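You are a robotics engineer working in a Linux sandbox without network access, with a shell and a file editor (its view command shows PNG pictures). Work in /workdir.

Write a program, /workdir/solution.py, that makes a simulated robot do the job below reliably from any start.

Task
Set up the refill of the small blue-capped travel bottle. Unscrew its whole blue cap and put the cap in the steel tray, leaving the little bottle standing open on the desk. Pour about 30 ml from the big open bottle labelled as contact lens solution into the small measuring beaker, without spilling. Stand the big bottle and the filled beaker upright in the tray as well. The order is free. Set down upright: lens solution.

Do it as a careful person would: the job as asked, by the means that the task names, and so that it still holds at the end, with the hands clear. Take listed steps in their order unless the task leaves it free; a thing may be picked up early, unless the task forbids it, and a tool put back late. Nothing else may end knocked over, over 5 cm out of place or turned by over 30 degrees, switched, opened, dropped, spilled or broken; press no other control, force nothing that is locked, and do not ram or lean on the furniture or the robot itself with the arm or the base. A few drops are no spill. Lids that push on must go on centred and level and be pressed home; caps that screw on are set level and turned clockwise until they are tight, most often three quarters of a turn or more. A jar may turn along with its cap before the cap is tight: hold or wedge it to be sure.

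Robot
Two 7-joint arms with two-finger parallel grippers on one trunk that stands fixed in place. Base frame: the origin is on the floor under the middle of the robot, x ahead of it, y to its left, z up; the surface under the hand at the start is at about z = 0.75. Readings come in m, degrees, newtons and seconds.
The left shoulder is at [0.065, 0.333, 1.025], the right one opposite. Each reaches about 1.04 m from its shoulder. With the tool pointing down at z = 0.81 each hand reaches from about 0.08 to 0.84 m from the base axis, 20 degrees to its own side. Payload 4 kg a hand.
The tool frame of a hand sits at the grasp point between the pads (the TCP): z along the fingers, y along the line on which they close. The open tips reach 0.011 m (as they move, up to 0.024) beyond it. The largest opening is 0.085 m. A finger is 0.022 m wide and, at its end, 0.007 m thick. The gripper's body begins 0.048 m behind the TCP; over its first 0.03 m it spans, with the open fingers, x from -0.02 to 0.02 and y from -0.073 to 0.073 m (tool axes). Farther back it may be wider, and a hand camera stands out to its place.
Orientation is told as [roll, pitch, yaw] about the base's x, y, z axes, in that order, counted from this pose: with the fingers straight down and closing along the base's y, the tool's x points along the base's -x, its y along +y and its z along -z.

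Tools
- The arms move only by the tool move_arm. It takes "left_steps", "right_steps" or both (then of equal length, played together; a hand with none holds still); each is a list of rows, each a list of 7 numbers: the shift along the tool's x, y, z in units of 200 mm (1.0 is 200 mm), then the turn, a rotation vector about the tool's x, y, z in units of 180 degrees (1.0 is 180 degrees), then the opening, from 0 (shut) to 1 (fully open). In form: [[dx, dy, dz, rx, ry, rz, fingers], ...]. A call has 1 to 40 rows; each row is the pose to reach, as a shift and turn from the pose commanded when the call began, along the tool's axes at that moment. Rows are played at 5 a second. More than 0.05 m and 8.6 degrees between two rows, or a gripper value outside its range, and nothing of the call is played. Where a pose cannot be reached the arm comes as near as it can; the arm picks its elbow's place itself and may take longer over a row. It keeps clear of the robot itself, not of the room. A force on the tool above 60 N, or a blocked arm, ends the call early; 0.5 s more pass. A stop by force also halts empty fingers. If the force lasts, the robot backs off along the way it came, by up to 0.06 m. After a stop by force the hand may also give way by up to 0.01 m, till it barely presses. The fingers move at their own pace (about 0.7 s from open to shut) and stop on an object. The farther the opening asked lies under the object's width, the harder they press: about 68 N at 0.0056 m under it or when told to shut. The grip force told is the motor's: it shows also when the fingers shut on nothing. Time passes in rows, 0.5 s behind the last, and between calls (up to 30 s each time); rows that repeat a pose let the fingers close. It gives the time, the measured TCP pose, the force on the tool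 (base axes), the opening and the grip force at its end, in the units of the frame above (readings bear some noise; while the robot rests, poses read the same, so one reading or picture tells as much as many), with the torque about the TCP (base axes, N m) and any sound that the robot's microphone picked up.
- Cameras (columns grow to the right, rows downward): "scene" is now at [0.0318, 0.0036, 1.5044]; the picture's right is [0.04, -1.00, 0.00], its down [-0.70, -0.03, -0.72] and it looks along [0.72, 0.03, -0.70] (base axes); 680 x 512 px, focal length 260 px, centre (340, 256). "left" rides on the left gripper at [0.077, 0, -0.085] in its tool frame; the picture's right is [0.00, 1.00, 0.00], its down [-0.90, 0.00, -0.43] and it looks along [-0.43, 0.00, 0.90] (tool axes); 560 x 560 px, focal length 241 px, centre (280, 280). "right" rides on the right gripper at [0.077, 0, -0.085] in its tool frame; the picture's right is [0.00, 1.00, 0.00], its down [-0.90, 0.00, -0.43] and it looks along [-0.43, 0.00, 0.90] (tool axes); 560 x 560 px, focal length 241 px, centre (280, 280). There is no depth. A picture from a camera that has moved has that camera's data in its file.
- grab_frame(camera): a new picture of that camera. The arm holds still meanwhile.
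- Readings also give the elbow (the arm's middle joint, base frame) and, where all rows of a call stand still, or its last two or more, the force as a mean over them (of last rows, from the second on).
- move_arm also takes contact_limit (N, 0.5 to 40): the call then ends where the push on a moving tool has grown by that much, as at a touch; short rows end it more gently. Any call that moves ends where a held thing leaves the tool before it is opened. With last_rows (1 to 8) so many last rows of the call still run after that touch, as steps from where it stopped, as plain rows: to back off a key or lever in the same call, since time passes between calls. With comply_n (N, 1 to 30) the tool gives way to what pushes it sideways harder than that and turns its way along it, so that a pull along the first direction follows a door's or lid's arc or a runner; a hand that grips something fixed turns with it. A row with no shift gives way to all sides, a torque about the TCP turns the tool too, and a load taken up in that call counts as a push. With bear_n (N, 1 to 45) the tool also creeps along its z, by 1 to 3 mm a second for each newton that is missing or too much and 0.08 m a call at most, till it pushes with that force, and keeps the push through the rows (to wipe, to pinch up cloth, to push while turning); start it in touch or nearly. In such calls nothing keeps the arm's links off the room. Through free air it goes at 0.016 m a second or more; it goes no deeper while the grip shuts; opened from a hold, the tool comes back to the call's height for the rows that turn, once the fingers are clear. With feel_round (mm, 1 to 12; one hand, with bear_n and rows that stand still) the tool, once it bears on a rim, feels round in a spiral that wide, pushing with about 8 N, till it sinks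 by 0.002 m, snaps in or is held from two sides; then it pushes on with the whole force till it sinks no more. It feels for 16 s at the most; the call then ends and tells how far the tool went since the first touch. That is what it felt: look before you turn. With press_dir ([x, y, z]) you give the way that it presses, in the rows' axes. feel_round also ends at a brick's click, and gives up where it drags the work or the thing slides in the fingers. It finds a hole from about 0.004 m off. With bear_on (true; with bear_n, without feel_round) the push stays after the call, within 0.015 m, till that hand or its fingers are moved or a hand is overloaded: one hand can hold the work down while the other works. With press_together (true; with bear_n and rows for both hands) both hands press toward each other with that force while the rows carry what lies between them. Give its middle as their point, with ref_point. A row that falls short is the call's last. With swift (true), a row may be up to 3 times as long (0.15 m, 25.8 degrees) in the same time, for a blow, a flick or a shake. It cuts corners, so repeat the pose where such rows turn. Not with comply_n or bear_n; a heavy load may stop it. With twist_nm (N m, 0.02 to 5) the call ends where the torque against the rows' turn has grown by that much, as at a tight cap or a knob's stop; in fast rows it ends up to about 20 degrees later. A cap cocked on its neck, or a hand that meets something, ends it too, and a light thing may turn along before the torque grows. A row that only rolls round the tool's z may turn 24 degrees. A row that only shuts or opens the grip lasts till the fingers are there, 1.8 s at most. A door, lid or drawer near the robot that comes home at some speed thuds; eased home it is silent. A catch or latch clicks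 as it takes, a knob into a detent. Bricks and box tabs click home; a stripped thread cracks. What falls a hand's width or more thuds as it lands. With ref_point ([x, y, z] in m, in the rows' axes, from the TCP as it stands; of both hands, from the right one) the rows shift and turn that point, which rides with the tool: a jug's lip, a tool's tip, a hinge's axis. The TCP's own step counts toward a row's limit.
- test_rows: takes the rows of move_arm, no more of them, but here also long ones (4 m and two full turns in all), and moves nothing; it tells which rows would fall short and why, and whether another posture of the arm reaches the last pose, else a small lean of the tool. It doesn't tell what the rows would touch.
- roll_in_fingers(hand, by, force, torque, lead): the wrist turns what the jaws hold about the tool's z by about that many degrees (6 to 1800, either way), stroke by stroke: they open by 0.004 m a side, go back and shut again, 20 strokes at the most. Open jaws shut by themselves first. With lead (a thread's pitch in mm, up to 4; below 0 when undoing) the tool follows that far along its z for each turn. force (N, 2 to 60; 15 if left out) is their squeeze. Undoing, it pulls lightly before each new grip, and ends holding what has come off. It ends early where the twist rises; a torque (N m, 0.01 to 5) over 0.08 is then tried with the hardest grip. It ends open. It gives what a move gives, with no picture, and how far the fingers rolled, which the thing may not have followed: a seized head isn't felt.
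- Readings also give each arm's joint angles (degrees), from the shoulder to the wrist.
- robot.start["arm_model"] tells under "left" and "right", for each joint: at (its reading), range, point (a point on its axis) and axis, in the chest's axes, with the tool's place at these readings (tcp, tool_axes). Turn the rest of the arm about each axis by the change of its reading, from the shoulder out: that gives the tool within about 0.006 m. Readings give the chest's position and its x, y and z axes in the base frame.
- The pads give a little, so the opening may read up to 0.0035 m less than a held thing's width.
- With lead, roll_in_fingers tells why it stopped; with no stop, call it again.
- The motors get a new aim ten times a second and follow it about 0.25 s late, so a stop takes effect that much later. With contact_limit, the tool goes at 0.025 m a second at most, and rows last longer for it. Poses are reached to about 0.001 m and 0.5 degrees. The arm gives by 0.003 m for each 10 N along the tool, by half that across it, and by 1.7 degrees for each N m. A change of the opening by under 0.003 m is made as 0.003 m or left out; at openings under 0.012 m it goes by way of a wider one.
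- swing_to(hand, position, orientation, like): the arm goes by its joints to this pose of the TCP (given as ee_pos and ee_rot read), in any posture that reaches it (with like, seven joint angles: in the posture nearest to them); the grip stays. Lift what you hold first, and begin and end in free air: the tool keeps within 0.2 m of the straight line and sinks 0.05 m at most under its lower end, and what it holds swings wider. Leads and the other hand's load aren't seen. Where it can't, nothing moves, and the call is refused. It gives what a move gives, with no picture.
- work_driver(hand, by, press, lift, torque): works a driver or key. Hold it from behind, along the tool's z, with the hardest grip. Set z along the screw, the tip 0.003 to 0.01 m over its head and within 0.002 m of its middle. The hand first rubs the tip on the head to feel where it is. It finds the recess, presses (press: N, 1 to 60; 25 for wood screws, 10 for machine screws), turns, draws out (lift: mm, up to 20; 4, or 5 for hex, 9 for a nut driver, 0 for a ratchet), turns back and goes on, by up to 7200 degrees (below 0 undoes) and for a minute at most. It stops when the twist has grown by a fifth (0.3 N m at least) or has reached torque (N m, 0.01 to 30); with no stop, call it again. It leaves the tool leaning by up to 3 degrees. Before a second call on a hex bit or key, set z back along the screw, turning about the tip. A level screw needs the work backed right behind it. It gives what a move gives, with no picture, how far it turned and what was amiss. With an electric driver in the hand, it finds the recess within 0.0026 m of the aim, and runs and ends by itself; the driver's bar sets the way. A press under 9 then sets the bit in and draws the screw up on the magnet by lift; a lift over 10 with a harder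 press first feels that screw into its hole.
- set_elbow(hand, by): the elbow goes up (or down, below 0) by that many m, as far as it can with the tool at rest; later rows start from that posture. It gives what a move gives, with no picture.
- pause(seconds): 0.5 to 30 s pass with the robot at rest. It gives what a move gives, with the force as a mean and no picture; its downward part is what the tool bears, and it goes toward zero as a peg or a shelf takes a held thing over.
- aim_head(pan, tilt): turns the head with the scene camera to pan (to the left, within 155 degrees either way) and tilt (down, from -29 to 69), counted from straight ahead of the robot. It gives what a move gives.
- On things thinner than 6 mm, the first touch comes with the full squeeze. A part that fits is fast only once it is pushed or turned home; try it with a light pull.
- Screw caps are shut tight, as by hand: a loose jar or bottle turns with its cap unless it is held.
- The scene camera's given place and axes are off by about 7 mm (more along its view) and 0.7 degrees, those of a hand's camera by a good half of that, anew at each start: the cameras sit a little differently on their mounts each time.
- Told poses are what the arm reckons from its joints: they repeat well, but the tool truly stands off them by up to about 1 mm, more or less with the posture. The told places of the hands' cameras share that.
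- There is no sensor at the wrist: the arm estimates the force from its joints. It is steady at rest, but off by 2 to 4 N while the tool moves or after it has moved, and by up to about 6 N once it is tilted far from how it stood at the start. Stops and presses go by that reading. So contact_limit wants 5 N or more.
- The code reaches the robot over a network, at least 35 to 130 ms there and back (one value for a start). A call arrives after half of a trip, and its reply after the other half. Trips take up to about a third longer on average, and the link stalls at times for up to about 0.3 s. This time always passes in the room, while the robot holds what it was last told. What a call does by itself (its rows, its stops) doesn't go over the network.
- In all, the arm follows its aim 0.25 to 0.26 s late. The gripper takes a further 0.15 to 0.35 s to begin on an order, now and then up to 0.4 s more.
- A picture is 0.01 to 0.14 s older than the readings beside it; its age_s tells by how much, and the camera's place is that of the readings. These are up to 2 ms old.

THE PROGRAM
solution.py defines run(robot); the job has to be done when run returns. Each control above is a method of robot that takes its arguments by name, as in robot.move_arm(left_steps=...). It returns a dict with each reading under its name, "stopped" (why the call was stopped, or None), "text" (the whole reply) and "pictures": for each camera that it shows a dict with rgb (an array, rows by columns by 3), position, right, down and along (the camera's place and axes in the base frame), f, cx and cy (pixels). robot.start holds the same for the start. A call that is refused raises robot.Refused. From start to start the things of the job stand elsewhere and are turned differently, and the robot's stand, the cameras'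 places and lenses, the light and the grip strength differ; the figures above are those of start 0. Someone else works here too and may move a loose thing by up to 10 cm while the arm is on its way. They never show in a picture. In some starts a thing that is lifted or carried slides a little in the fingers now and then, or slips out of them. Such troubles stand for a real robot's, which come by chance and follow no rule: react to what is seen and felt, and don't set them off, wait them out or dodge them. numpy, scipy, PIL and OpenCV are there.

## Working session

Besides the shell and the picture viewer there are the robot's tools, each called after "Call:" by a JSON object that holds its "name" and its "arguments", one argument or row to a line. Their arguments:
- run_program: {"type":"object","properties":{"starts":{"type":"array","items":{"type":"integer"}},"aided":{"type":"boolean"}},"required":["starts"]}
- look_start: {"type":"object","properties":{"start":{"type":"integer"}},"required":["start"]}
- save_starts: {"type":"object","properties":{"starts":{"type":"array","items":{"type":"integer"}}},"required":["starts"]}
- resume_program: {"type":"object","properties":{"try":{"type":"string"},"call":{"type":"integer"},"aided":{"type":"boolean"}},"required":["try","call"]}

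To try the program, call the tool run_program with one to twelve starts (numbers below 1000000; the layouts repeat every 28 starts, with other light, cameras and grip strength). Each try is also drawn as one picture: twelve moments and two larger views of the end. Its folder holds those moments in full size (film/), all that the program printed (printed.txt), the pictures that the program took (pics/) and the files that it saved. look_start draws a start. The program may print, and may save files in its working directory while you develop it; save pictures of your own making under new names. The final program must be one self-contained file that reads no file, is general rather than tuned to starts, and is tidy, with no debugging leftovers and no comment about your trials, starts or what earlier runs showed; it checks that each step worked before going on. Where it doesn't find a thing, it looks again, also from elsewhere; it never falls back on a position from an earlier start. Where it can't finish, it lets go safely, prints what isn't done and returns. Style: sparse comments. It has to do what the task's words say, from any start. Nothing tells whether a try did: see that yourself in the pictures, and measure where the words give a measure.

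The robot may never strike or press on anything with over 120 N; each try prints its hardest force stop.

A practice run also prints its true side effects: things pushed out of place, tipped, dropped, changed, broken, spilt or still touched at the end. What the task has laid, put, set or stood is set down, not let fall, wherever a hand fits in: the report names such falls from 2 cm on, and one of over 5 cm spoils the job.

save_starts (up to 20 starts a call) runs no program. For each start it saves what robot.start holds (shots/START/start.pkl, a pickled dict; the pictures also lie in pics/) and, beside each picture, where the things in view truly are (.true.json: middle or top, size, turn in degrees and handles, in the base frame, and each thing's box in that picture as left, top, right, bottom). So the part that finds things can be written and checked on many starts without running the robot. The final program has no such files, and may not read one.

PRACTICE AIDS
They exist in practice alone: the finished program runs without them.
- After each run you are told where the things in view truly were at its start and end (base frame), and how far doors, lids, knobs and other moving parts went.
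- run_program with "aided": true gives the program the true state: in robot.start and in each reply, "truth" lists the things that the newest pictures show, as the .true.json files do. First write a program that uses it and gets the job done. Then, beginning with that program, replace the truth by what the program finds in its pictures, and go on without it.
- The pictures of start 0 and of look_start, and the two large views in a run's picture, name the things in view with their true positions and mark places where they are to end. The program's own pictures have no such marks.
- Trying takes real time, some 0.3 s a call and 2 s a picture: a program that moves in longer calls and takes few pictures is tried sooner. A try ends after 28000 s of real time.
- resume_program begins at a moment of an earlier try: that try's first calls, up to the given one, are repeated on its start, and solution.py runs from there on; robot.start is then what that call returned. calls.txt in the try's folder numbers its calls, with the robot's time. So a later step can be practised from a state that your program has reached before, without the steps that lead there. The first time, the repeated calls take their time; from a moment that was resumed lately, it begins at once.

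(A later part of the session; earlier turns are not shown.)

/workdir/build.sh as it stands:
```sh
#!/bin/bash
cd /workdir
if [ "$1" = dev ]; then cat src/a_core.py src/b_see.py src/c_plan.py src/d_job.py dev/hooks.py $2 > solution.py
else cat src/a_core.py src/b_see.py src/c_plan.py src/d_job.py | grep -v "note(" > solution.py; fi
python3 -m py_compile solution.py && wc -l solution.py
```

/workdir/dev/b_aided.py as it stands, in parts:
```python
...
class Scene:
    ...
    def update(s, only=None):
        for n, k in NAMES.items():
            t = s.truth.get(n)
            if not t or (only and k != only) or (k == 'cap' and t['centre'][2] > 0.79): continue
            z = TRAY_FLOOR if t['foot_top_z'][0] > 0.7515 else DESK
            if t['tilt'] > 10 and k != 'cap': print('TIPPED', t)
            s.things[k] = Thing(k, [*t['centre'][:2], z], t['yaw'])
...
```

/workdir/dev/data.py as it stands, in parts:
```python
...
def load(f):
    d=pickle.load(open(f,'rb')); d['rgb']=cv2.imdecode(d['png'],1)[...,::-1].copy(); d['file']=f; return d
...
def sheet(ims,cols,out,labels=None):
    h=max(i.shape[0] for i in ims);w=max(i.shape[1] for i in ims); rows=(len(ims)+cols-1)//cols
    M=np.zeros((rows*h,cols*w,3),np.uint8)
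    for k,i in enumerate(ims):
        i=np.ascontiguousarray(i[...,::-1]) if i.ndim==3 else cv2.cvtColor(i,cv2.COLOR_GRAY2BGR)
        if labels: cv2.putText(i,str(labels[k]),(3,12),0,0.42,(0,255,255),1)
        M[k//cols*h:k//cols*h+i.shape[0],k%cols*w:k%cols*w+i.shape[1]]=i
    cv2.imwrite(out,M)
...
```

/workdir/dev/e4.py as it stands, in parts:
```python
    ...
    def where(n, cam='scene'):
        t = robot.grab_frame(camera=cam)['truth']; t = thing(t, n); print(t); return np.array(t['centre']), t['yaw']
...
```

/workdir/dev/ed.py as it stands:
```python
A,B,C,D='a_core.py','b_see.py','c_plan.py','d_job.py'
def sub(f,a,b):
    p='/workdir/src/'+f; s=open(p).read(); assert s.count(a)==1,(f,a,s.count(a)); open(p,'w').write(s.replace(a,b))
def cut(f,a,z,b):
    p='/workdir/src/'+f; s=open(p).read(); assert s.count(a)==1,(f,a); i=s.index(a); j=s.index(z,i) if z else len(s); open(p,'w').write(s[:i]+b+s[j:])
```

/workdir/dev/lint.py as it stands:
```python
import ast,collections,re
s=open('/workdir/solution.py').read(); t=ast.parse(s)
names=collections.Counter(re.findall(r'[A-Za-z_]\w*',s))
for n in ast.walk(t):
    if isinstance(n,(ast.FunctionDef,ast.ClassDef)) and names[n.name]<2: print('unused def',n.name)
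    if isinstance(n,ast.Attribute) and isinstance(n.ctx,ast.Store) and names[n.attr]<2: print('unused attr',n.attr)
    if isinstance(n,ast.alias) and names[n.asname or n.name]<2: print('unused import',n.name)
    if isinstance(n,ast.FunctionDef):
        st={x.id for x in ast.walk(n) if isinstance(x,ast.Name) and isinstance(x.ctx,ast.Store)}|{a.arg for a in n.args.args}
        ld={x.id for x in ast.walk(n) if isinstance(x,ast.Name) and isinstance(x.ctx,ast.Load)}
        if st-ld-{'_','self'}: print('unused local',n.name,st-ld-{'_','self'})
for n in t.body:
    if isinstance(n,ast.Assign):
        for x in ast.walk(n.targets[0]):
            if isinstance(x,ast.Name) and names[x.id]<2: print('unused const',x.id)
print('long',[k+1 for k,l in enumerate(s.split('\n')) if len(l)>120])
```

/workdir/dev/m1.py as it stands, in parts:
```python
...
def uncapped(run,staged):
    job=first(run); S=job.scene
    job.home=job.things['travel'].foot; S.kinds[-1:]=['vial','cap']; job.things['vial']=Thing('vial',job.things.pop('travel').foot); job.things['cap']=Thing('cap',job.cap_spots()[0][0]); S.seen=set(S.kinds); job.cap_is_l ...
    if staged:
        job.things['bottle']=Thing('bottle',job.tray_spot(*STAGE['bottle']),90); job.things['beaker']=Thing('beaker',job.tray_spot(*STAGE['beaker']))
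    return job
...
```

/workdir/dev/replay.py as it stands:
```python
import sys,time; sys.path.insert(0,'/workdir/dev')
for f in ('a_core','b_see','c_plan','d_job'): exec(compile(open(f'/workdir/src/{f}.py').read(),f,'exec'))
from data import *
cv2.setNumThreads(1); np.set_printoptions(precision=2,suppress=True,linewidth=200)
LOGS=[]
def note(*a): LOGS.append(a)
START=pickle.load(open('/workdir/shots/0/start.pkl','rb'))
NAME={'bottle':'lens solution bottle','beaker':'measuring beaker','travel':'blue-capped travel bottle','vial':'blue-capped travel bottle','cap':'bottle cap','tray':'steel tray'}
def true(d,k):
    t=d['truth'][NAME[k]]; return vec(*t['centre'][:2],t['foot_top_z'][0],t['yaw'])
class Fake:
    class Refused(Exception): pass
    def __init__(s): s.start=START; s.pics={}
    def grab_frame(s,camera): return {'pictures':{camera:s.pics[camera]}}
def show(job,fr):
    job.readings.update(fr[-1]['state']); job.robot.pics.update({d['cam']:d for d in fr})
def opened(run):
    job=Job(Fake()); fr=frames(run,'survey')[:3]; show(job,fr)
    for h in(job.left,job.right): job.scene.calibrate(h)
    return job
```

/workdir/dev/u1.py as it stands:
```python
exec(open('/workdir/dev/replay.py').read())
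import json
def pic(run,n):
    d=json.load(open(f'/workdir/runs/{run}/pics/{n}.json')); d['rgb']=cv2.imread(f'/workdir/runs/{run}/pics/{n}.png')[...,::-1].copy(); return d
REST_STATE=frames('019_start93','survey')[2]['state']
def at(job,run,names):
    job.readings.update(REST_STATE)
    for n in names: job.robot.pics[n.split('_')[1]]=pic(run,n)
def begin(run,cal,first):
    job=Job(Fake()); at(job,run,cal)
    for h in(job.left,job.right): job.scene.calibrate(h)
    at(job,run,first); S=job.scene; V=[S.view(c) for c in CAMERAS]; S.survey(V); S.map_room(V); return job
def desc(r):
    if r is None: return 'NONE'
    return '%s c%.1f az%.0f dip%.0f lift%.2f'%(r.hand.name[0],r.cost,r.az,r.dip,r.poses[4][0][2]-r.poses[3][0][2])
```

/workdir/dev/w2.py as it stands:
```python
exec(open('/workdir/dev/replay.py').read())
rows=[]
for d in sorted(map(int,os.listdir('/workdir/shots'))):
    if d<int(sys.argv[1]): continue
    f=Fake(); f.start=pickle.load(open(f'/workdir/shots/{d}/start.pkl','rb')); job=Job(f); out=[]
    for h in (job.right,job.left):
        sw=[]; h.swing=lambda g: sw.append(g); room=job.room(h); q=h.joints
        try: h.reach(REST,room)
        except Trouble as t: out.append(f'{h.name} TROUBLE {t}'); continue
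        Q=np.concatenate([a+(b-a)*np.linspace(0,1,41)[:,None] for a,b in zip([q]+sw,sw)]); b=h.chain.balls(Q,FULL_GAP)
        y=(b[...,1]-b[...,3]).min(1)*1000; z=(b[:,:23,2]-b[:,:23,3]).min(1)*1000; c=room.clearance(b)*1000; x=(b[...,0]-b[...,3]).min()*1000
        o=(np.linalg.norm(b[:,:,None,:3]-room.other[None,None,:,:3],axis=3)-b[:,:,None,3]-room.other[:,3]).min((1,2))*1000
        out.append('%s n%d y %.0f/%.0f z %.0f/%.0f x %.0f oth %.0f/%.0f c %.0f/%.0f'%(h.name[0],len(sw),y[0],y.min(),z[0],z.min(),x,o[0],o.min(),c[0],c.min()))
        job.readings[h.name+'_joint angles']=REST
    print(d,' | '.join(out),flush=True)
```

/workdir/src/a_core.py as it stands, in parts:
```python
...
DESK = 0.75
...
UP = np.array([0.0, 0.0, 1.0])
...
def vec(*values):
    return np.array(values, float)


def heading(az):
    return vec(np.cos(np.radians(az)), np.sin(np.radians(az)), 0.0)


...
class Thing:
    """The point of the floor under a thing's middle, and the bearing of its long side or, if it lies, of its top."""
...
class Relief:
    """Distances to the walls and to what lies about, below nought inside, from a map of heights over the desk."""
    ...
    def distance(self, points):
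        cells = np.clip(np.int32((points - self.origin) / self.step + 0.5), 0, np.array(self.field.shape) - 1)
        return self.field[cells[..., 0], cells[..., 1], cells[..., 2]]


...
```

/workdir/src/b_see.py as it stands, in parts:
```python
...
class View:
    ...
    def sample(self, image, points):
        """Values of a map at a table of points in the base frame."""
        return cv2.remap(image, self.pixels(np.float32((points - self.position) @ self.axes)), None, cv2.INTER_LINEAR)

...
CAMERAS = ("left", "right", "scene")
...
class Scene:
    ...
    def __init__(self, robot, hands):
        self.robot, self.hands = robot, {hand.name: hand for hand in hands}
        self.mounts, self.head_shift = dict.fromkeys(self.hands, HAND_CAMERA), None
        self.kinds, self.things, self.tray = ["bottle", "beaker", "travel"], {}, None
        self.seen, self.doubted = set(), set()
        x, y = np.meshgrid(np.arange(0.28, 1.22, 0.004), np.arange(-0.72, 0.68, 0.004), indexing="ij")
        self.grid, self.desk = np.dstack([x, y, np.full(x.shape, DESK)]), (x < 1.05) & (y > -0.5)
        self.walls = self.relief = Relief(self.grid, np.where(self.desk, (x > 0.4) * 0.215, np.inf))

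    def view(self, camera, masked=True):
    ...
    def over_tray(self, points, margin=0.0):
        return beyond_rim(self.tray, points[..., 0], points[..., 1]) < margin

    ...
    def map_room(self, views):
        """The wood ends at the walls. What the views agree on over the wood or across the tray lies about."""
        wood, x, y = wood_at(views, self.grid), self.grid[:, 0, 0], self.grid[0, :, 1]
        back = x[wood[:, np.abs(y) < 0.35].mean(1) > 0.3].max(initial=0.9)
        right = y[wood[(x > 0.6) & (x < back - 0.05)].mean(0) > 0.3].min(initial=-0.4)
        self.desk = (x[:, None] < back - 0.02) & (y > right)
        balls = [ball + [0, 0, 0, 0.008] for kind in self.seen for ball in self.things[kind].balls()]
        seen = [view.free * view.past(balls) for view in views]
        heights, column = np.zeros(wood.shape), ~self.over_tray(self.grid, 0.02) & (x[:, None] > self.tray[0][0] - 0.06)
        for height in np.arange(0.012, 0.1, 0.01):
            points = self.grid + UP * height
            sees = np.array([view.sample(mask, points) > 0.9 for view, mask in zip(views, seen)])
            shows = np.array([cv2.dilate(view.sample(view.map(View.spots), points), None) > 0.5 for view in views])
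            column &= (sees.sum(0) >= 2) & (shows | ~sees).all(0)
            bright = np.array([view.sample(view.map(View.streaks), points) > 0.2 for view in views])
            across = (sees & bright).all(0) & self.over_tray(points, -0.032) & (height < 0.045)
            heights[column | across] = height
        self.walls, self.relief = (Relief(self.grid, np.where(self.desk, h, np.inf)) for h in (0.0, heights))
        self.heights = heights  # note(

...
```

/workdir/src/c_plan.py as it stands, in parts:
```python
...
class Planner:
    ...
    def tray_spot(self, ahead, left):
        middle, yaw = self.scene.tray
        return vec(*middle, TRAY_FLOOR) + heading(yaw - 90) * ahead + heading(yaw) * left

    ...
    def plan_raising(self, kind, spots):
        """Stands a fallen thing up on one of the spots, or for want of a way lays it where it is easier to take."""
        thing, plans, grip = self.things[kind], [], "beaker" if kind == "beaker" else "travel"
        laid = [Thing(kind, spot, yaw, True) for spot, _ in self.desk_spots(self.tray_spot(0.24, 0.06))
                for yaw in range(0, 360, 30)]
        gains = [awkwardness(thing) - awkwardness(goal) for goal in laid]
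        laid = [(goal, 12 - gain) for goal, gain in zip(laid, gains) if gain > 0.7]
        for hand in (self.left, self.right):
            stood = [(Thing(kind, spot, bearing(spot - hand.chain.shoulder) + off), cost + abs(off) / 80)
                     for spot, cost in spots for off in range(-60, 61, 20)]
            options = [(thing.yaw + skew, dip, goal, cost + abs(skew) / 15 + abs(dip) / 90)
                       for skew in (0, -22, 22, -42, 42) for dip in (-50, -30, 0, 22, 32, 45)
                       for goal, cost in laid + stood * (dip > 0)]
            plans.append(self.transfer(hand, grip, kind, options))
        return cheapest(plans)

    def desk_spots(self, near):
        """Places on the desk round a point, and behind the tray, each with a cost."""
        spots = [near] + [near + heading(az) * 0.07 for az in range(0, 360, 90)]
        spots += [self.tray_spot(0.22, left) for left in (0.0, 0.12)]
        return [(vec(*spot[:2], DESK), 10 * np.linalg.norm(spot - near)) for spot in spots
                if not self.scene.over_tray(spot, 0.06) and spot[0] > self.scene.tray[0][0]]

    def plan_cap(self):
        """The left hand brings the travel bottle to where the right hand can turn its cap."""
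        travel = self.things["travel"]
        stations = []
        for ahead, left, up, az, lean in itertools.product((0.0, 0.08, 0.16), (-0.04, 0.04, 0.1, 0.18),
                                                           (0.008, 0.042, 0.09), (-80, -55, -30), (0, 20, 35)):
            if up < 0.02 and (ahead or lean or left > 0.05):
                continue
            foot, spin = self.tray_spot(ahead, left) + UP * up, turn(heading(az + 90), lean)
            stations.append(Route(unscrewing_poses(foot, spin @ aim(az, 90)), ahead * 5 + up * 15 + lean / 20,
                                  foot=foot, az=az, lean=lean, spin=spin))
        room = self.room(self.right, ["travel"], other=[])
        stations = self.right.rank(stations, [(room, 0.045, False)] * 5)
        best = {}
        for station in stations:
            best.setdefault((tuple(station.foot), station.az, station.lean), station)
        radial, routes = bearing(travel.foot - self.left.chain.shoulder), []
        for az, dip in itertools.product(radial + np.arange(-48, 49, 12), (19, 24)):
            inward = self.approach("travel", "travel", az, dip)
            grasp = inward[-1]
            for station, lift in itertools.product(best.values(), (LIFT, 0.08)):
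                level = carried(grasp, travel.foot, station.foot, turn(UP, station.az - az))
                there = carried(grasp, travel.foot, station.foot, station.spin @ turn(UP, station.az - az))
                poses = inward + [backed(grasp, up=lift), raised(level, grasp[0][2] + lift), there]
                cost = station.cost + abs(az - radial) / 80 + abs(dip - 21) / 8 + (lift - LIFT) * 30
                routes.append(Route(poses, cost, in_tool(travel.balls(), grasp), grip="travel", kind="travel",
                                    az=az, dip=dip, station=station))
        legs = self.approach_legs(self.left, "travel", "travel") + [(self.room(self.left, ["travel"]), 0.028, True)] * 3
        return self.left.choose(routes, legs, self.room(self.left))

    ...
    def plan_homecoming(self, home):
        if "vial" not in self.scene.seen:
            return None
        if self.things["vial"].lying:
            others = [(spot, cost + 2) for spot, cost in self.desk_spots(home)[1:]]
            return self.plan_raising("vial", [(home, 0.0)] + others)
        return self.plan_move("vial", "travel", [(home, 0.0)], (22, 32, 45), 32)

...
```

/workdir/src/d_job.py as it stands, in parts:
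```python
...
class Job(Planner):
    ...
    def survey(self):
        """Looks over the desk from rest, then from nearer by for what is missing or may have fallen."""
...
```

```bash
cd /workdir/dev && python3 w2.py 500 | sed 's/x -106 //g'; python3 - <<'E'
import pickle
for d in (11,515,543,571,599,627,22,526,554,582):
    s=pickle.load(open(f'/workdir/shots/{d}/start.pkl','rb')); print(d,d%28,s['right_joint angles'],s['right_elbow'])
E
cat ../runs/034_start14/log.txt | tail -c 3500
```

```text
500 r n1 y -366/-504 z 1029/1029 oth 247/247 c 71/-3 | l n1 y 264/204 z 1110/1110 x -158 oth 540/423 c 69/62
501 r n1 y -467/-504 z 1086/1057 oth 189/189 c 35/-3 | l n1 y 77/77 z 1063/1055 oth 355/355 c 69/62
502 r n1 y -377/-504 z 1072/1070 oth 244/244 c 69/-3 | l n1 y 107/107 z 1064/1042 oth 351/351 c 14/14
503 r n1 y -367/-504 z 1052/1052 oth 172/172 c 69/-3 | l n1 y 162/162 z 1136/1099 oth 440/423 c 69/62
504 r n1 y -354/-504 z 1052/1052 oth 229/229 c 51/-3 | l n1 y 284/186 z 1132/1044 oth 561/423 c 69/62
505 r n1 y -438/-504 z 1110/1082 oth 232/232 c 67/-3 | l n1 y 124/124 z 1108/1082 oth 400/400 c 69/62
506 r n1 y -414/-504 z 1072/1063 oth 183/183 c 69/-3 | l n1 y 120/120 z 1060/1050 oth 399/399 c 69/62
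507 r n1 y -433/-504 z 1063/1053 oth 226/226 c 69/-3 | l n1 y 147/147 z 1086/1073 oth 425/423 c 69/63
508 r n1 y -385/-504 z 1082/1076 oth 296/296 c 69/-3 | l n1 y 165/165 z 1087/1070 oth 405/405 c 61/61
509 r n1 y -468/-504 z 1032/1030 oth 267/244 c 35/-3 | l n1 y 38/38 z 1129/1105 oth 320/320 c 74/62
510 r n1 y -369/-504 z 1040/1040 oth 180/180 c 71/-3 | l n1 y 111/111 z 1096/1057 oth 350/350 c 8/8
511 r n1 y -422/-504 z 1089/1073 oth 284/284 c 69/-3 | l n1 y 196/188 z 1071/1051 oth 473/423 c 69/62
512 r n1 y -558/-558 z 1031/1007 oth 242/228 c -53/-53 | l n1 y 40/40 z 1079/1070 oth 317/317 c 69/62
513 r n1 y -374/-504 z 1122/1103 oth 191/191 c 73/-3 | l n1 y 154/154 z 1050/1042 oth 417/417 c 69/62
514 r n1 y -455/-504 z 1059/1044 oth 255/255 c 51/-3 | l n1 y 150/150 z 1049/1043 oth 430/423 c 69/62
515 r n2 y -442/-504 z 1031/1016 oth 261/252 c 61/-3 | l n1 y 60/60 z 1045/1043 oth 339/339 c 69/62
516 r n1 y -405/-504 z 1040/1039 oth 179/179 c 69/-3 | l n1 y 131/131 z 1122/1095 oth 407/407 c 69/62
517 r n1 y -443/-504 z 1087/1065 oth 255/255 c 59/-3 | l n1 y 163/163 z 1107/1086 oth 441/423 c 69/62
518 r n1 y -479/-504 z 1042/1035 oth 216/216 c 27/-3 | l n1 y 58/58 z 1033/1031 oth 338/338 c 69/62
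519 r n1 y -388/-504 z 1129/1105 oth 162/162 c 74/-3 | l n1 y 111/111 z 1050/1046 oth 391/391 c 69/62
520 r n1 y -578/-578 z 1028/1001 oth 313/275 c -77/-77 | l n1 y 78/78 z 1114/1093 oth 356/356 c 69/62
521 r n1 y -368/-504 z 1094/1089 oth 278/278 c 69/-3 | l n1 y 185/185 z 1094/1079 oth 430/423 c 69/62
522 r n1 y -392/-504 z 1057/1055 oth 243/243 c 69/-3 | l n1 y 205/175 z 1073/1031 oth 481/423 c 69/62
523 r n1 y -406/-504 z 1095/1081 oth 220/220 c 69/-3 | l n1 y 161/161 z 1094/1094 x -146 oth 440/423 c 69/62
524 r n1 y -365/-504 z 1103/1094 oth 255/255 c 65/-3 | l n1 y 285/212 z 1119/1119 x -139 oth 562/423 c 69/62
525 r n1 y -421/-504 z 1066/1057 oth 295/295 c 69/-3 | l n1 y 234/184 z 1059/1016 oth 511/423 c 69/62
526 r n1 y -572/-572 z 1067/1023 oth 251/226 c -69/-69 | l n1 y 49/49 z 1099/1081 oth 325/325 c 69/62
527 r n1 y -425/-504 z 1036/1033 oth 210/210 c 69/-3 | l n1 y 132/132 z 1108/1049 oth 409/408 c 69/62
528 r n1 y -373/-504 z 1093/1087 oth 270/270 c 69/-3 | l n1 y 265/203 z 1054/1015 oth 543/423 c 69/62
529 r n1 y -485/-504 z 1113/1066 oth 255/255 c 19/-3 | l n1 y 121/121 z 1131/1093 oth 398/398 c 69/62
530 r n1 y -362/-504 z 1088/1083 oth 131/131 c 60/-3 | l n1 y 172/172 z 1090/1076 oth 451/423 c 69/62
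531 r n1 y -371/-504 z 1100/1093 oth 199/199 c 69/-3 | l n1 y 190/190 z 1129/1123 x -121 oth 469/423 c 71/62
537 r n1 y -440/-504 z 1103/1077 oth 211/211 c 67/-3 | l n1 y 89/89 z 1098/1074 oth 366/366 c 69/62
543 r n2 y -596/-601 z 1124/1124 x -124 oth 272/266 c -93/-93 | l n1 y -11/-11 z 1076/1076 oth 277/277 c 69/62
554 r n1 y -521/-521 z 1042/1024 oth 268/226 c -21/-21 | l n1 y 22/22 z 1133/1108 oth 303/303 c 74/62
565 r n1 y -466/-504 z 1045/1040 oth 215/215 c 35/-3 | l n1 y 19/19 z 1044/1044 oth 298/298 c 69/62
571 r n2 y -578/-584 z 1119/1098 x -114 oth 213/191 c -77/-77 | l n1 y 30/30 z 1134/1108 oth 312/312 c 74/62
582 r n1 y -481/-504 z 1104/1062 oth 224/224 c 27/-3 | l n1 y 86/86 z 1046/1041 oth 366/366 c 69/62
599 r n1 y -557/-557 z 1028/1006 oth 223/186 c -53/-53 | l n1 y -3/-3 z 1136/1113 oth 278/278 c 68/62
627 r n2 y -428/-511 z 1077/1070 oth 240/224 c 63/-3 | l n1 y 5/5 z 1062/1062 oth 283/283 c 69/62
11 11 [124.5, -35.8, 87.2, 95.9, 35.8, 86.9, 139.8] [0.2059, -0.5222, 1.3701]
515 11 [37.9, 26.1, 66.3, 86.9, -24.0, 82.5, -150.7] [0.2159, -0.22, 1.4002]
543 11 [118.2, -31.0, 80.4, 83.2, 31.2, 100.7, 147.0] [0.169, -0.5111, 1.389]
571 11 [123.6, -29.6, 72.7, 89.5, 28.5, 98.8, 131.5] [0.1801, -0.4929, 1.3938]
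599 11 [-37.2, 32.6, -75.1, 87.4, 31.5, 84.3, 141.2] [0.2301, -0.4721, 1.3829]
627 11 [40.9, 23.1, 67.4, 81.4, -21.3, 89.3, -154.9] [0.1948, -0.225, 1.409]
22 22 [125.4, -28.3, 91.6, 85.2, 28.4, 93.4, 148.2] [0.182, -0.4809, 1.3981]
526 22 [-39.1, 34.8, -83.7, 82.2, 34.7, 92.7, 138.7] [0.235, -0.4872, 1.374]
554 22 [-39.7, 22.5, -63.0, 89.0, 20.1, 80.9, 155.1] [0.1741, -0.4359, 1.416]
582 22 [-29.4, 17.1, -66.1, 82.8, 15.6, 90.0, 144.4] [0.1592, -0.396, 1.4289]
  ]
 [ 0.583 -0.048  0.75  92.396]
 [ 0.581 -0.047  0.75  89.401]] [0.921 0.799 1.024]
find bottle 0.008 False [ 0.599 -0.108  0.753 95.528] [0.763 0.582 0.562] 0.673
find beaker 0.008 False [0.557 0.028 0.753 0.   ] [0.961 0.905 0.7  ] 0.933
find vial 0.008 True [ 0.968  0.062  0.75  22.729] [1.092 1.006 0.985] 1.049
find cap 0.008 False [ 0.533 -0.096  0.753  0.   ] [1.021 0.88  1.043] 1.032
  plan stand the little bottle on its spot left c12.9 az1 dip-50 lift0.046
DO put vial
[52 l 518s]   look vial [ 0.007 -0.003  0.   ] 1.197
[53 l 520s]   look vial [0.001 0.    0.   ] 1.189
grip travel 0.028 59.8 [-1.2, 1.1, 1.7]
[54 s 529s]   tray check 1.044 1.044
[55 s 535s]   tray check 1.017 1.017
down stopped in row 9 (left hand): the force on the tool changed by as much [-0.    -0.001  0.001] [-0.4, 0.2, -0.9] 0.028
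[56 l 543s]   look vial [-0.002 -0.001  0.   ] 1.196
[57 l 554s] [58 r 554s] [59 s 554s] tray 3 [[ 0.573 -0.045  0.75  89.401]
 [ 0.583 -0.051  0.75  91.198]
 [ 0.581 -0.047  0.75  89.401]] [0.914 0.812 1.028]
find bottle 0.008 False [ 0.599 -0.108  0.753 95.538] [0.734 0.57  0.558] 0.652
find beaker 0.008 False [0.557 0.028 0.753 0.   ] [0.938 0.893 0.702] 0.916
find vial 0.008 True [  0.812   0.014   0.75  299.287] [1.1   0.952 0.935] 1.026
find cap 0.008 False [ 0.533 -0.096  0.753  0.   ] [1.012 0.872 1.045] 1.028
  plan stand the little bottle on its spot left c12.5 az299 dip-50 lift0.046
DO put vial
[60 l 593s]   look vial [0.005 0.    0.   ] 1.149
[61 l 594s]   look vial [ 0.001 -0.001  0.   ] 1.179
grip travel 0.027 59.3 [0.3, 0.9, -1.8]
[62 s 601s]   tray check 1.037 1.037
[63 s 604s]   tray check 1.014 1.014
down stopped in row 8 (left hand): the force on the tool changed by as much [ 0.    -0.001  0.025] [-0.7, 1.0, -1.4] 0.027
down stopped in row 4 (left hand): the force on the tool changed by as much [ 0.    -0.     0.024] [0.0, 1.8, -2.2] 0.027
down stopped in row 4 (left hand): the force on the tool changed by as much [ 0.    -0.     0.024] [-0.5, 2.0, -1.3] 0.027
[64 l 613s]   look vial [-0.016 -0.004  0.   ] 0.662
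[65 l 626s] [66 r 626s] [67 s 626s] tray 3 [[ 0.574 -0.045  0.75  89.401]
 [ 0.583 -0.052  0.75  91.198]
 [ 0.581 -0.047  0.75  89.401]] [0.927 0.809 1.024]
find bottle 0.008 False [ 0.599 -0.108  0.753 95.521] [0.749 0.586 0.561] 0.668
find beaker 0.008 False [0.557 0.028 0.753 0.   ] [0.961 0.918 0.697] 0.94
find vial 0.008 True [  0.722   0.009   0.75  278.381] [1.026 0.723 0.811] 0.919
find cap 0.008 False [ 0.533 -0.096  0.753  0.   ] [1.022 0.891 1.042] 1.032
  plan stand the little bottle on its spot right c6.8 az256 dip22 lift0.046
DO put vial
[68 r 673s]   look vial [ 0.007 -0.002  0.   ] 1.019
[69 r 675s]   look vial [0.    0.001 0.   ] 1.064
grip travel 0.05 59.4 [-0.9, -0.4, 8.0]
TROUBLE the vial is not between the fingers
[70 l 708s] [71 r 708s] [72 s 708s] tray 3 [[ 0.573 -0.044  0.75  89.401]
 [ 0.583 -0.045  0.75  91.797]
 [ 0.581 -0.047  0.75  89.401]] [0.913 0.779 0.993]
find bottle 0.008 False [ 0.599 -0.108  0.753 96.727] [0.735 0.533 0.551] 0.643
find beaker 0.008 False [0.556 0.028 0.753 0.   ] [0.966 0.891 0.705] 0.928
find vial 0.008 True [  0.727   0.011   0.75  124.077] [0.37  0.371 0.386] 0.378
find cap 0.008 False [ 0.534 -0.094  0.753  0.   ] [0.993 0.893 1.038] 1.016
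[73 l 721s] [74 l 730s] [75 r 746s] [76 s 754s] find vial None False [0.7   0.031 0.75  0.   ] [0.56  0.622 0.668 0.196] 0.645
find vial None True [ 0.696  0.01   0.75  75.625] [0.863 0.839 0.829 0.637] 0.851
```

```bash
cd /workdir/dev && python3 - <<'E'
from data import *
ds=[load(f'/workdir/runs/034_start14/d{n:03d}.pkl') for n in (61,63,64,67,69,73)]
sheet([d['rgb'][:,60:620] if d['cam']=='scene' else d['rgb'] for d in ds],3,'/workdir/v/a.png',[d['file'][-8:-4]+' '+d['tag'] for d in ds])
for d in ds: print(d['truth']['blue-capped travel bottle'], d['state']['left_ee_pos'], d['state']['left_ee_rot'])
E
```

```text
{'name': 'blue-capped travel bottle', 'centre': [0.819, 0.011, 0.764], 'size': [0.028, 0.028, 0.08], 'yaw': -150.0, 'tilt': 90, 'foot_top_z': [0.746, 0.781]} [0.7922, 0.0576, 0.8165] [0.3, 50.1, 119.4]
{'name': 'blue-capped travel bottle', 'centre': [0.749, 0.009, 0.811], 'size': [0.028, 0.028, 0.08], 'yaw': -180.0, 'tilt': 90, 'foot_top_z': [0.793, 0.828]} [0.7488, 0.0159, 0.8237] [-0.3, 50.2, 89.9]
{'name': 'blue-capped travel bottle', 'centre': [0.728, 0.006, 0.764], 'size': [0.028, 0.028, 0.08], 'yaw': -173.0, 'tilt': 90, 'foot_top_z': [0.747, 0.782]} [0.7482, 0.0684, 0.824] [-0.2, 50.0, 90.1]
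{'name': 'blue-capped travel bottle', 'centre': [0.728, 0.006, 0.764], 'size': [0.028, 0.028, 0.08], 'yaw': -173.0, 'tilt': 90, 'foot_top_z': [0.747, 0.782]} [0.4705, 0.3286, 1.163] [-0.4, 50.6, 154.3]
{'name': 'blue-capped travel bottle', 'centre': [0.728, 0.006, 0.764], 'size': [0.028, 0.028, 0.08], 'yaw': -173.0, 'tilt': 90, 'foot_top_z': [0.747, 0.782]} [0.4704, 0.3286, 1.163] [-0.4, 50.6, 154.3]
{'name': 'blue-capped travel bottle', 'centre': [0.698, 0.009, 0.764], 'size': [0.028, 0.028, 0.08], 'yaw': -7.0, 'tilt': 90, 'foot_top_z': [0.744, 0.784]} [0.6644, 0.1031, 0.9125] [0.1, 34.7, 124.0]
```

View /workdir/v/a.png

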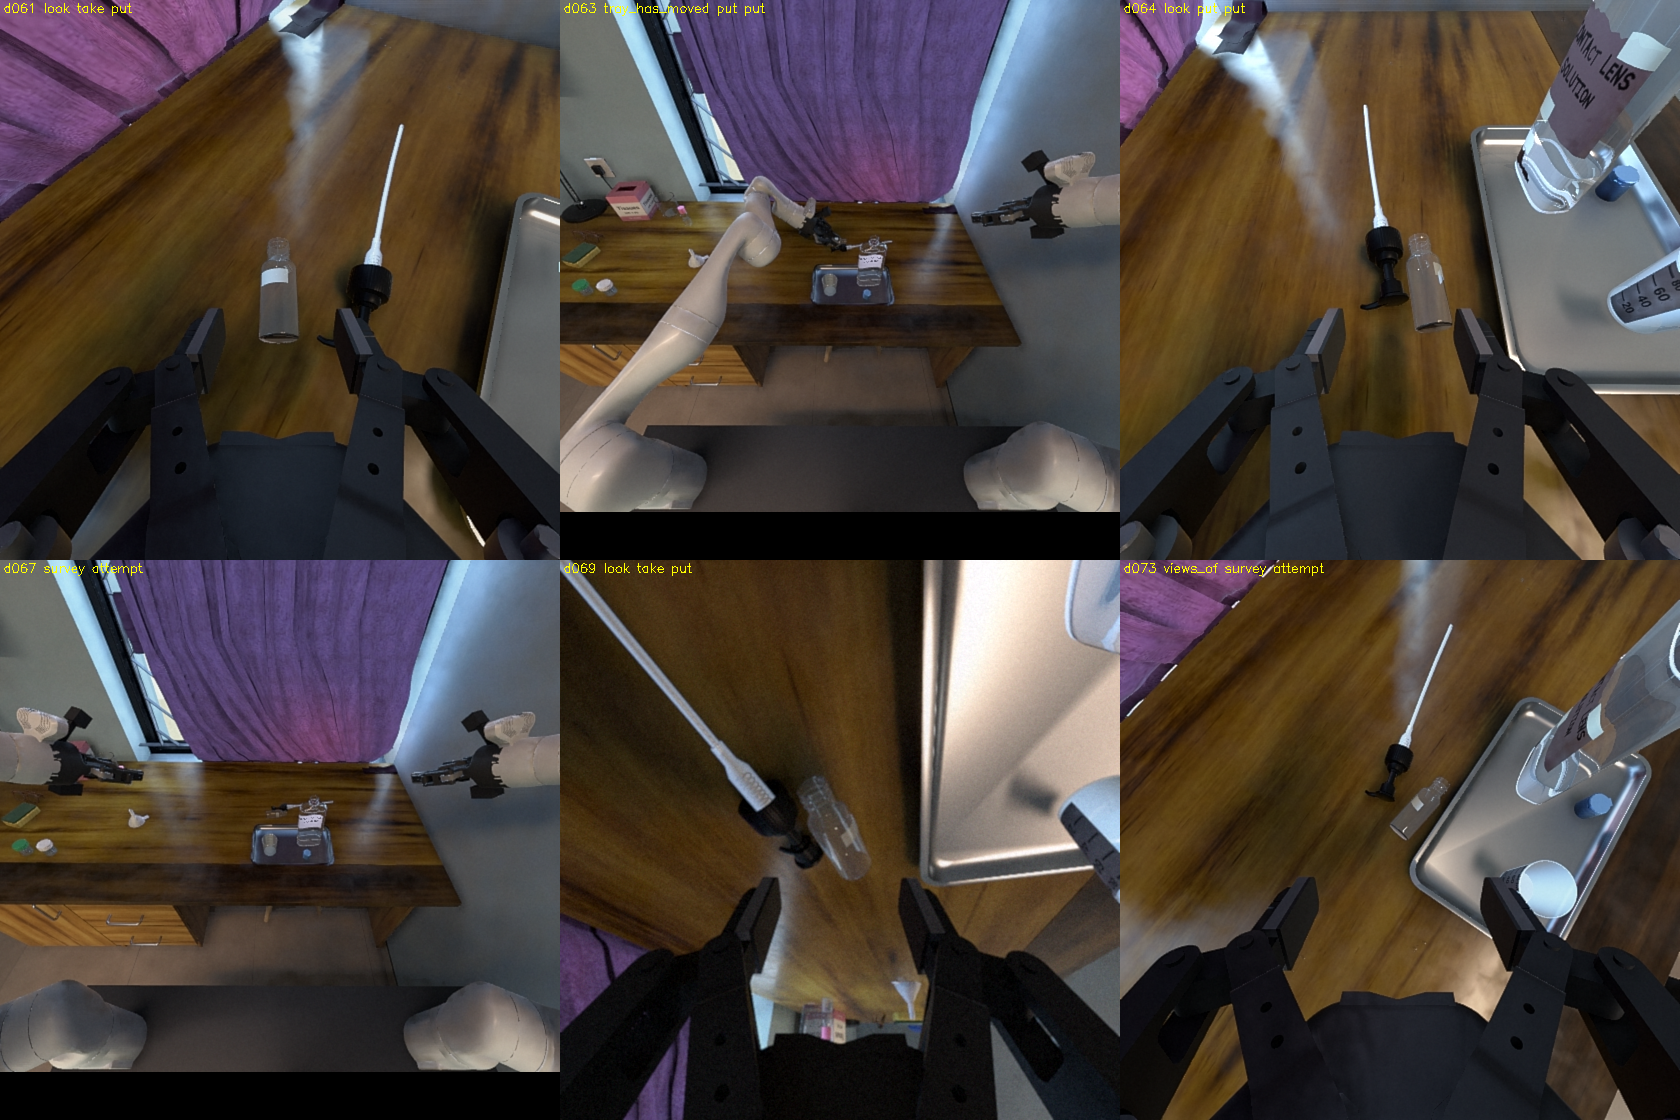

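```bash
cd /workdir/dev && cat > w3.py <<'E'
exec(open('/workdir/dev/replay.py').read())
def restore(run,ns):
    fr=[load(f'/workdir/runs/{run}/d{n:03d}.pkl') for n in ns]; d=fr[-1]
    job=Job(Fake()); show(job,fr); S=job.scene; S.mounts=d['mounts']; S.head_shift=d['head']; S.tray=d['tray']
    S.things.update({k:Thing(k,*v) for k,v in d['things'].items()})
    if 'vial' in S.things: S.kinds[-1:]=['vial','cap']; job.cap_is_laid=True
    V=[S.view(c) for c in CAMERAS]; S.survey(V); S.map_room(V); return job,V
def topview(job,V):
    S=job.scene; f=S.relief.field; h=(f<=0).sum(2)*S.relief.step
    im=cv2.resize(np.uint8(np.clip(h/0.06,0,1)*255),None,fx=2,fy=2,interpolation=0)[:S.grid.shape[0],:S.grid.shape[1]]
    out=[]
    for v in V:
        g=np.uint8(np.clip(v.sample(v.rgb,S.grid+UP*0.012)*1.3,0,255)*(0.5+0.5*v.sample(v.free,S.grid))[...,None]).copy()
        g=cv2.resize(g,None,fx=3,fy=3); cs,_=cv2.findContours(cv2.resize(np.uint8(im>0),None,fx=3,fy=3,interpolation=0),cv2.RETR_LIST,cv2.CHAIN_APPROX_NONE); cv2.drawContours(g,cs,-1,(0,255,0),1)
        out.append(g[::-1,::-1][100:620,200:800])
    return out
if __name__=='__main__':
    ims=[]
    for ns in ((2,3,4),(57,58,59)):
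        job,V=restore('034_start14',ns); ims+=topview(job,V)
    sheet(ims,3,'/workdir/v/a.png')
E
python3 w3.py
```

```text
(no output)
```

View /workdir/v/a.png

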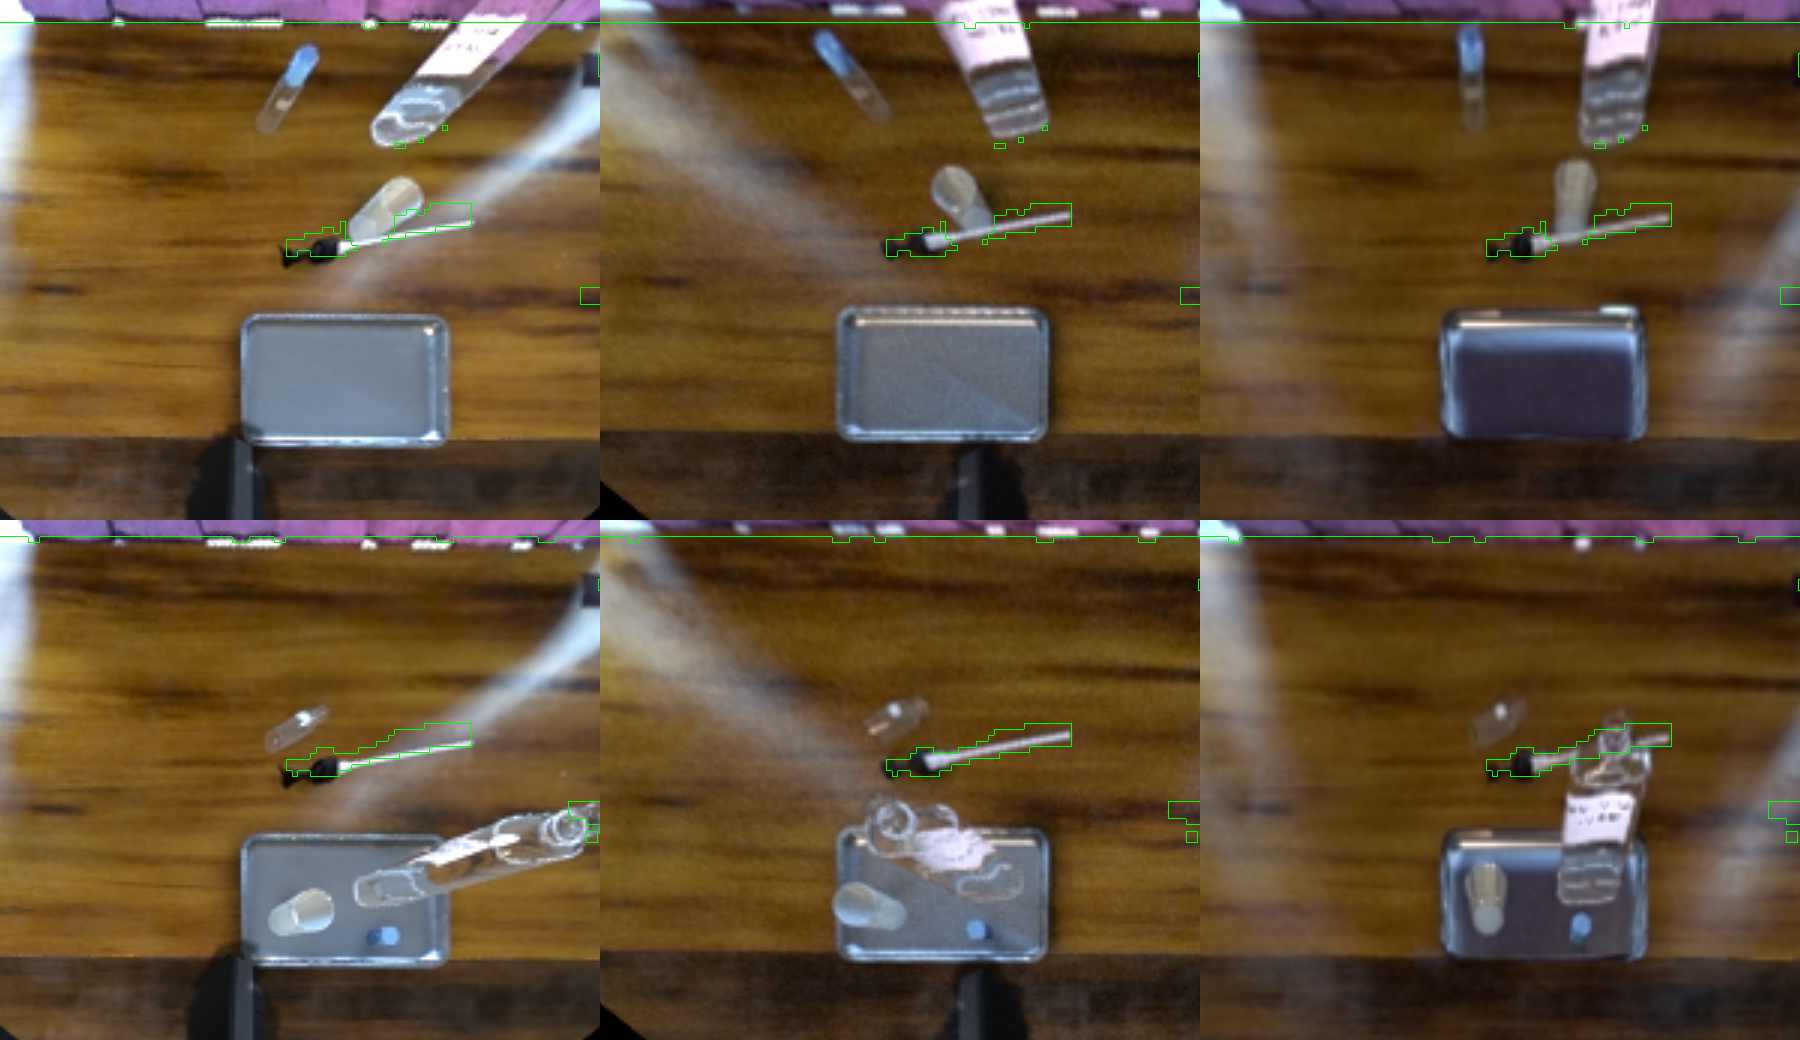

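```bash
cd /workdir/dev && grep -n "relief\|walls" ../src/*.py && python3 - <<'E'
from ed import *
cut(C,'    def desk_spots(self, near):','    def plan_cap(self):','''    def desk_spots(self, near):
        """The free places on the desk that lie nearest to a point, each with a cost."""
        spots = vec(*near[:2], DESK) + np.array(list(itertools.product(range(-3, 4), range(-3, 4), [0]))) * 0.07
        spots = spots[~self.scene.over_tray(spots, 0.07) & (spots[:, 0] > self.scene.tray[0][0]) &
                      (self.scene.clutter.distance(spots) > 0.05)]
        return sorted(((spot, 10 * np.linalg.norm(spot - near)) for spot in spots), key=lambda one: one[1])[:7]

''')
sub(C,'self.desk_spots(self.tray_spot(0.24, 0.06))','self.desk_spots(self.tray_spot(0.17, 0.1))')
sub(C,'''            others = [(spot, cost + 2) for spot, cost in self.desk_spots(home)[1:]]
''','''            others = [(spot, cost + 3) for spot, cost in self.desk_spots(self.things["vial"].foot)]
''')
sub(B,'self.walls = self.relief = Relief(','self.walls = self.clutter = self.relief = Relief(')
sub(B,'''        self.walls, self.relief = (Relief(self.grid, np.where(self.desk, h, np.inf)) for h in (0.0, heights))
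''','''        self.walls, self.clutter = (Relief(self.grid, np.where(self.desk, h, np.inf)) for h in (0.0, heights))
        self.relief = self.clutter
''')
E
cat > m2.py <<'E'
from m1 import *
def chain(job):
    out=[]; t0=time.time(); S=job.scene
    for k in range(5):
        S.relief=S.clutter; r=job.plan_homecoming(job.home); w=''
        if not r: S.relief=S.walls; r=job.plan_homecoming(job.home); w=' WALLS'
        if not r: out.append('NONE'); break
        out.append(desc(r)+w+' ->%s %s %.0f'%(r.goal.foot[:2],'lie' if r.goal.lying else 'STAND',r.goal.yaw%360)); job.things['vial']=r.goal
        if not r.goal.lying and np.linalg.norm(r.goal.foot-job.home)<.03: break
    return ' | '.join(out)+' %.0fs'%(time.time()-t0)
for run in sys.argv[1:]:
    if run.startswith('034'):
        exec(open('w3.py').read().split("if __name__")[0].split('\n',1)[1]); job,V=restore(run,(57,58,59)); job.home=vec(0.944,0.045,DESK)
    else: job=uncapped(run,True)
    print(run,job.home,job.scene.tray)
    for yaw in (0,45,90,270,315):
        job.things['vial']=Thing('vial',job.home+heading(yaw)*0.03,yaw,True); print(' ',yaw,chain(job),flush=True)
E
(timeout 560 python3 m2.py 034_start14 026_start118 > /tmp/a.txt 2>&1 & timeout 560 python3 m2.py 026_start116 026_start131 > /tmp/b.txt 2>&1; wait); cat /tmp/a.txt /tmp/b.txt
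```

```text
../src/a_core.py:215:    """Distances to the walls and to what lies about, below nought inside, from a map of heights over the desk."""
../src/a_core.py:236:    """What an arm has to keep clear of: the trunk, a relief, the tray, upright cylinders and the other arm's balls."""
../src/a_core.py:238:    def __init__(self, relief, tray, cylinders, other):
../src/a_core.py:239:        self.relief, self.tray, self.cylinders, self.other = relief, tray, cylinders, other
../src/a_core.py:244:        room = np.minimum(self.relief.distance(balls[..., :3]), np.maximum(x - 0.16, z - 0.92))
../src/b_see.py:207:    walls, base = s.sides(flask(0.01), flask(0.16), 7), s.half(flask(0.003, 16), 1)
../src/b_see.py:208:    return 0.6 * neck_match(s) + 0.3 * s.edge(walls) + 0.1 * s.edge(base)
../src/b_see.py:335:        self.walls = self.relief = Relief(self.grid, np.where(self.desk, (x > 0.4) * 0.215, np.inf))
../src/b_see.py:455:        """The wood ends at the walls. What the views agree on over the wood or across the tray lies about."""
../src/b_see.py:471:        self.walls, self.relief = (Relief(self.grid, np.where(self.desk, h, np.inf)) for h in (0.0, heights))
../src/c_plan.py:63:        return Room(self.scene.relief, self.scene.tray, cylinders, self.other(hand).balls() if other is None else other)
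../src/d_job.py:291:        if not found and self.scene.relief is not self.scene.walls:
../src/d_job.py:292:            self.scene.relief = self.scene.walls
034_start14 [0.94 0.04 0.75] (array([ 0.58, -0.05]), np.float64(89.86609229978636))
  0 l c10.2 az-22 dip-50 lift0.05 ->[0.68 0.19] lie 270 | l c2.6 az248 dip22 lift0.05 ->[0.94 0.04] STAND 342 26s
  45 l c14.5 az3 dip-50 lift0.05 ->[0.68 0.19] lie 30 | l c10.7 az30 dip0 lift0.05 ->[0.68 0.19] lie 180 | l c1.1 az180 dip22 lift0.05 ->[0.94 0.04] STAND 342 37s
  90 NONE 23s
  270 NONE 23s
  315 l c11.2 az337 dip-50 lift0.05 ->[0.68 0.19] lie 270 | l c2.6 az248 dip22 lift0.05 ->[0.94 0.04] STAND 342 26s
026_start118 [0.82 0.12 0.75] (array([0.47, 0.02]), np.float64(89.52567698003932))
  0 l c9.0 az0 dip-30 lift0.05 ->[ 0.64 -0.02] lie 270 | r c1.4 az270 dip45 lift0.05 ->[0.82 0.12] STAND 31 42s
  45 r c10.1 az45 dip-50 lift0.05 ->[0.64 0.19] lie 90 | l c1.3 az90 dip22 lift0.05 ->[0.82 0.12] STAND 344 41s
  90 l c2.9 az112 dip45 lift0.05 ->[0.82 0.12] STAND 344 25s
  270 r c3.8 az248 dip45 lift0.05 ->[0.82 0.12] STAND 51 22s
  315 l c9.9 az315 dip-30 lift0.05 ->[ 0.64 -0.02] lie 270 | r c1.4 az270 dip45 lift0.05 ->[0.82 0.12] STAND 31 42s
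026_start116 [0.93 0.18 0.75] (array([0.57, 0.08]), np.float64(89.94772638332205))
  0 l c9.5 az0 dip-50 lift0.05 ->[0.74 0.04] lie 270 | r c6.1 az270 dip45 lift0.05 ->[0.74 0.04] STAND 69 | l c2.1 az-60 dip32 lift0.05 ->[0.93 0.18] STAND 330 27s
  45 l c12.9 az23 dip-50 lift0.05 ->[0.74 0.04] lie 270 | r c6.1 az270 dip45 lift0.05 ->[0.74 0.04] STAND 69 | l c2.1 az-60 dip32 lift0.05 ->[0.93 0.18] STAND 330 27s
  90 l c8.6 az132 dip45 lift0.05 ->[0.93 0.18] STAND 330 10s
  270 l c15.6 az312 dip-50 lift0.08 ->[0.74 0.04] lie 270 | r c6.1 az270 dip45 lift0.05 ->[0.74 0.04] STAND 69 | l c2.1 az-60 dip32 lift0.05 ->[0.93 0.18] STAND 330 24s
  315 l c10.2 az315 dip-50 lift0.05 ->[0.74 0.04] lie 270 | r c6.1 az270 dip45 lift0.05 ->[0.74 0.04] STAND 69 | l c2.1 az-60 dip32 lift0.05 ->[0.93 0.18] STAND 330 27s
026_start131 [0.92 0.06 0.75] (array([ 0.57, -0.04]), np.float64(90.52851450845014))
  0 l c10.0 az0 dip-50 lift0.05 ->[0.74 0.06] lie 300 | r c4.7 az258 dip32 lift0.05 WALLS ->[0.92 0.06] STAND 44 38s
  45 l c13.8 az3 dip-50 lift0.05 ->[0.74 0.06] lie 300 | r c4.7 az258 dip32 lift0.05 WALLS ->[0.92 0.06] STAND 44 36s
  90 l c5.2 az132 dip45 lift0.05 ->[0.92 0.06] STAND 322 10s
  270 l c14.3 az312 dip-50 lift0.05 ->[0.74 0.06] lie 270 | r c7.9 az228 dip22 lift0.05 ->[0.92 0.06] STAND 4 23s
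  315 l c10.7 az315 dip-50 lift0.05 ->[0.74 0.06] lie 270 | r c7.9 az228 dip22 lift0.05 ->[0.92 0.06] STAND 4 24s
```

```bash
cd /workdir && ./build.sh && python3 dev/lint.py && cp solution.py dev/final_v3.py
```

```text
1609 solution.py
unused def run
long []
```

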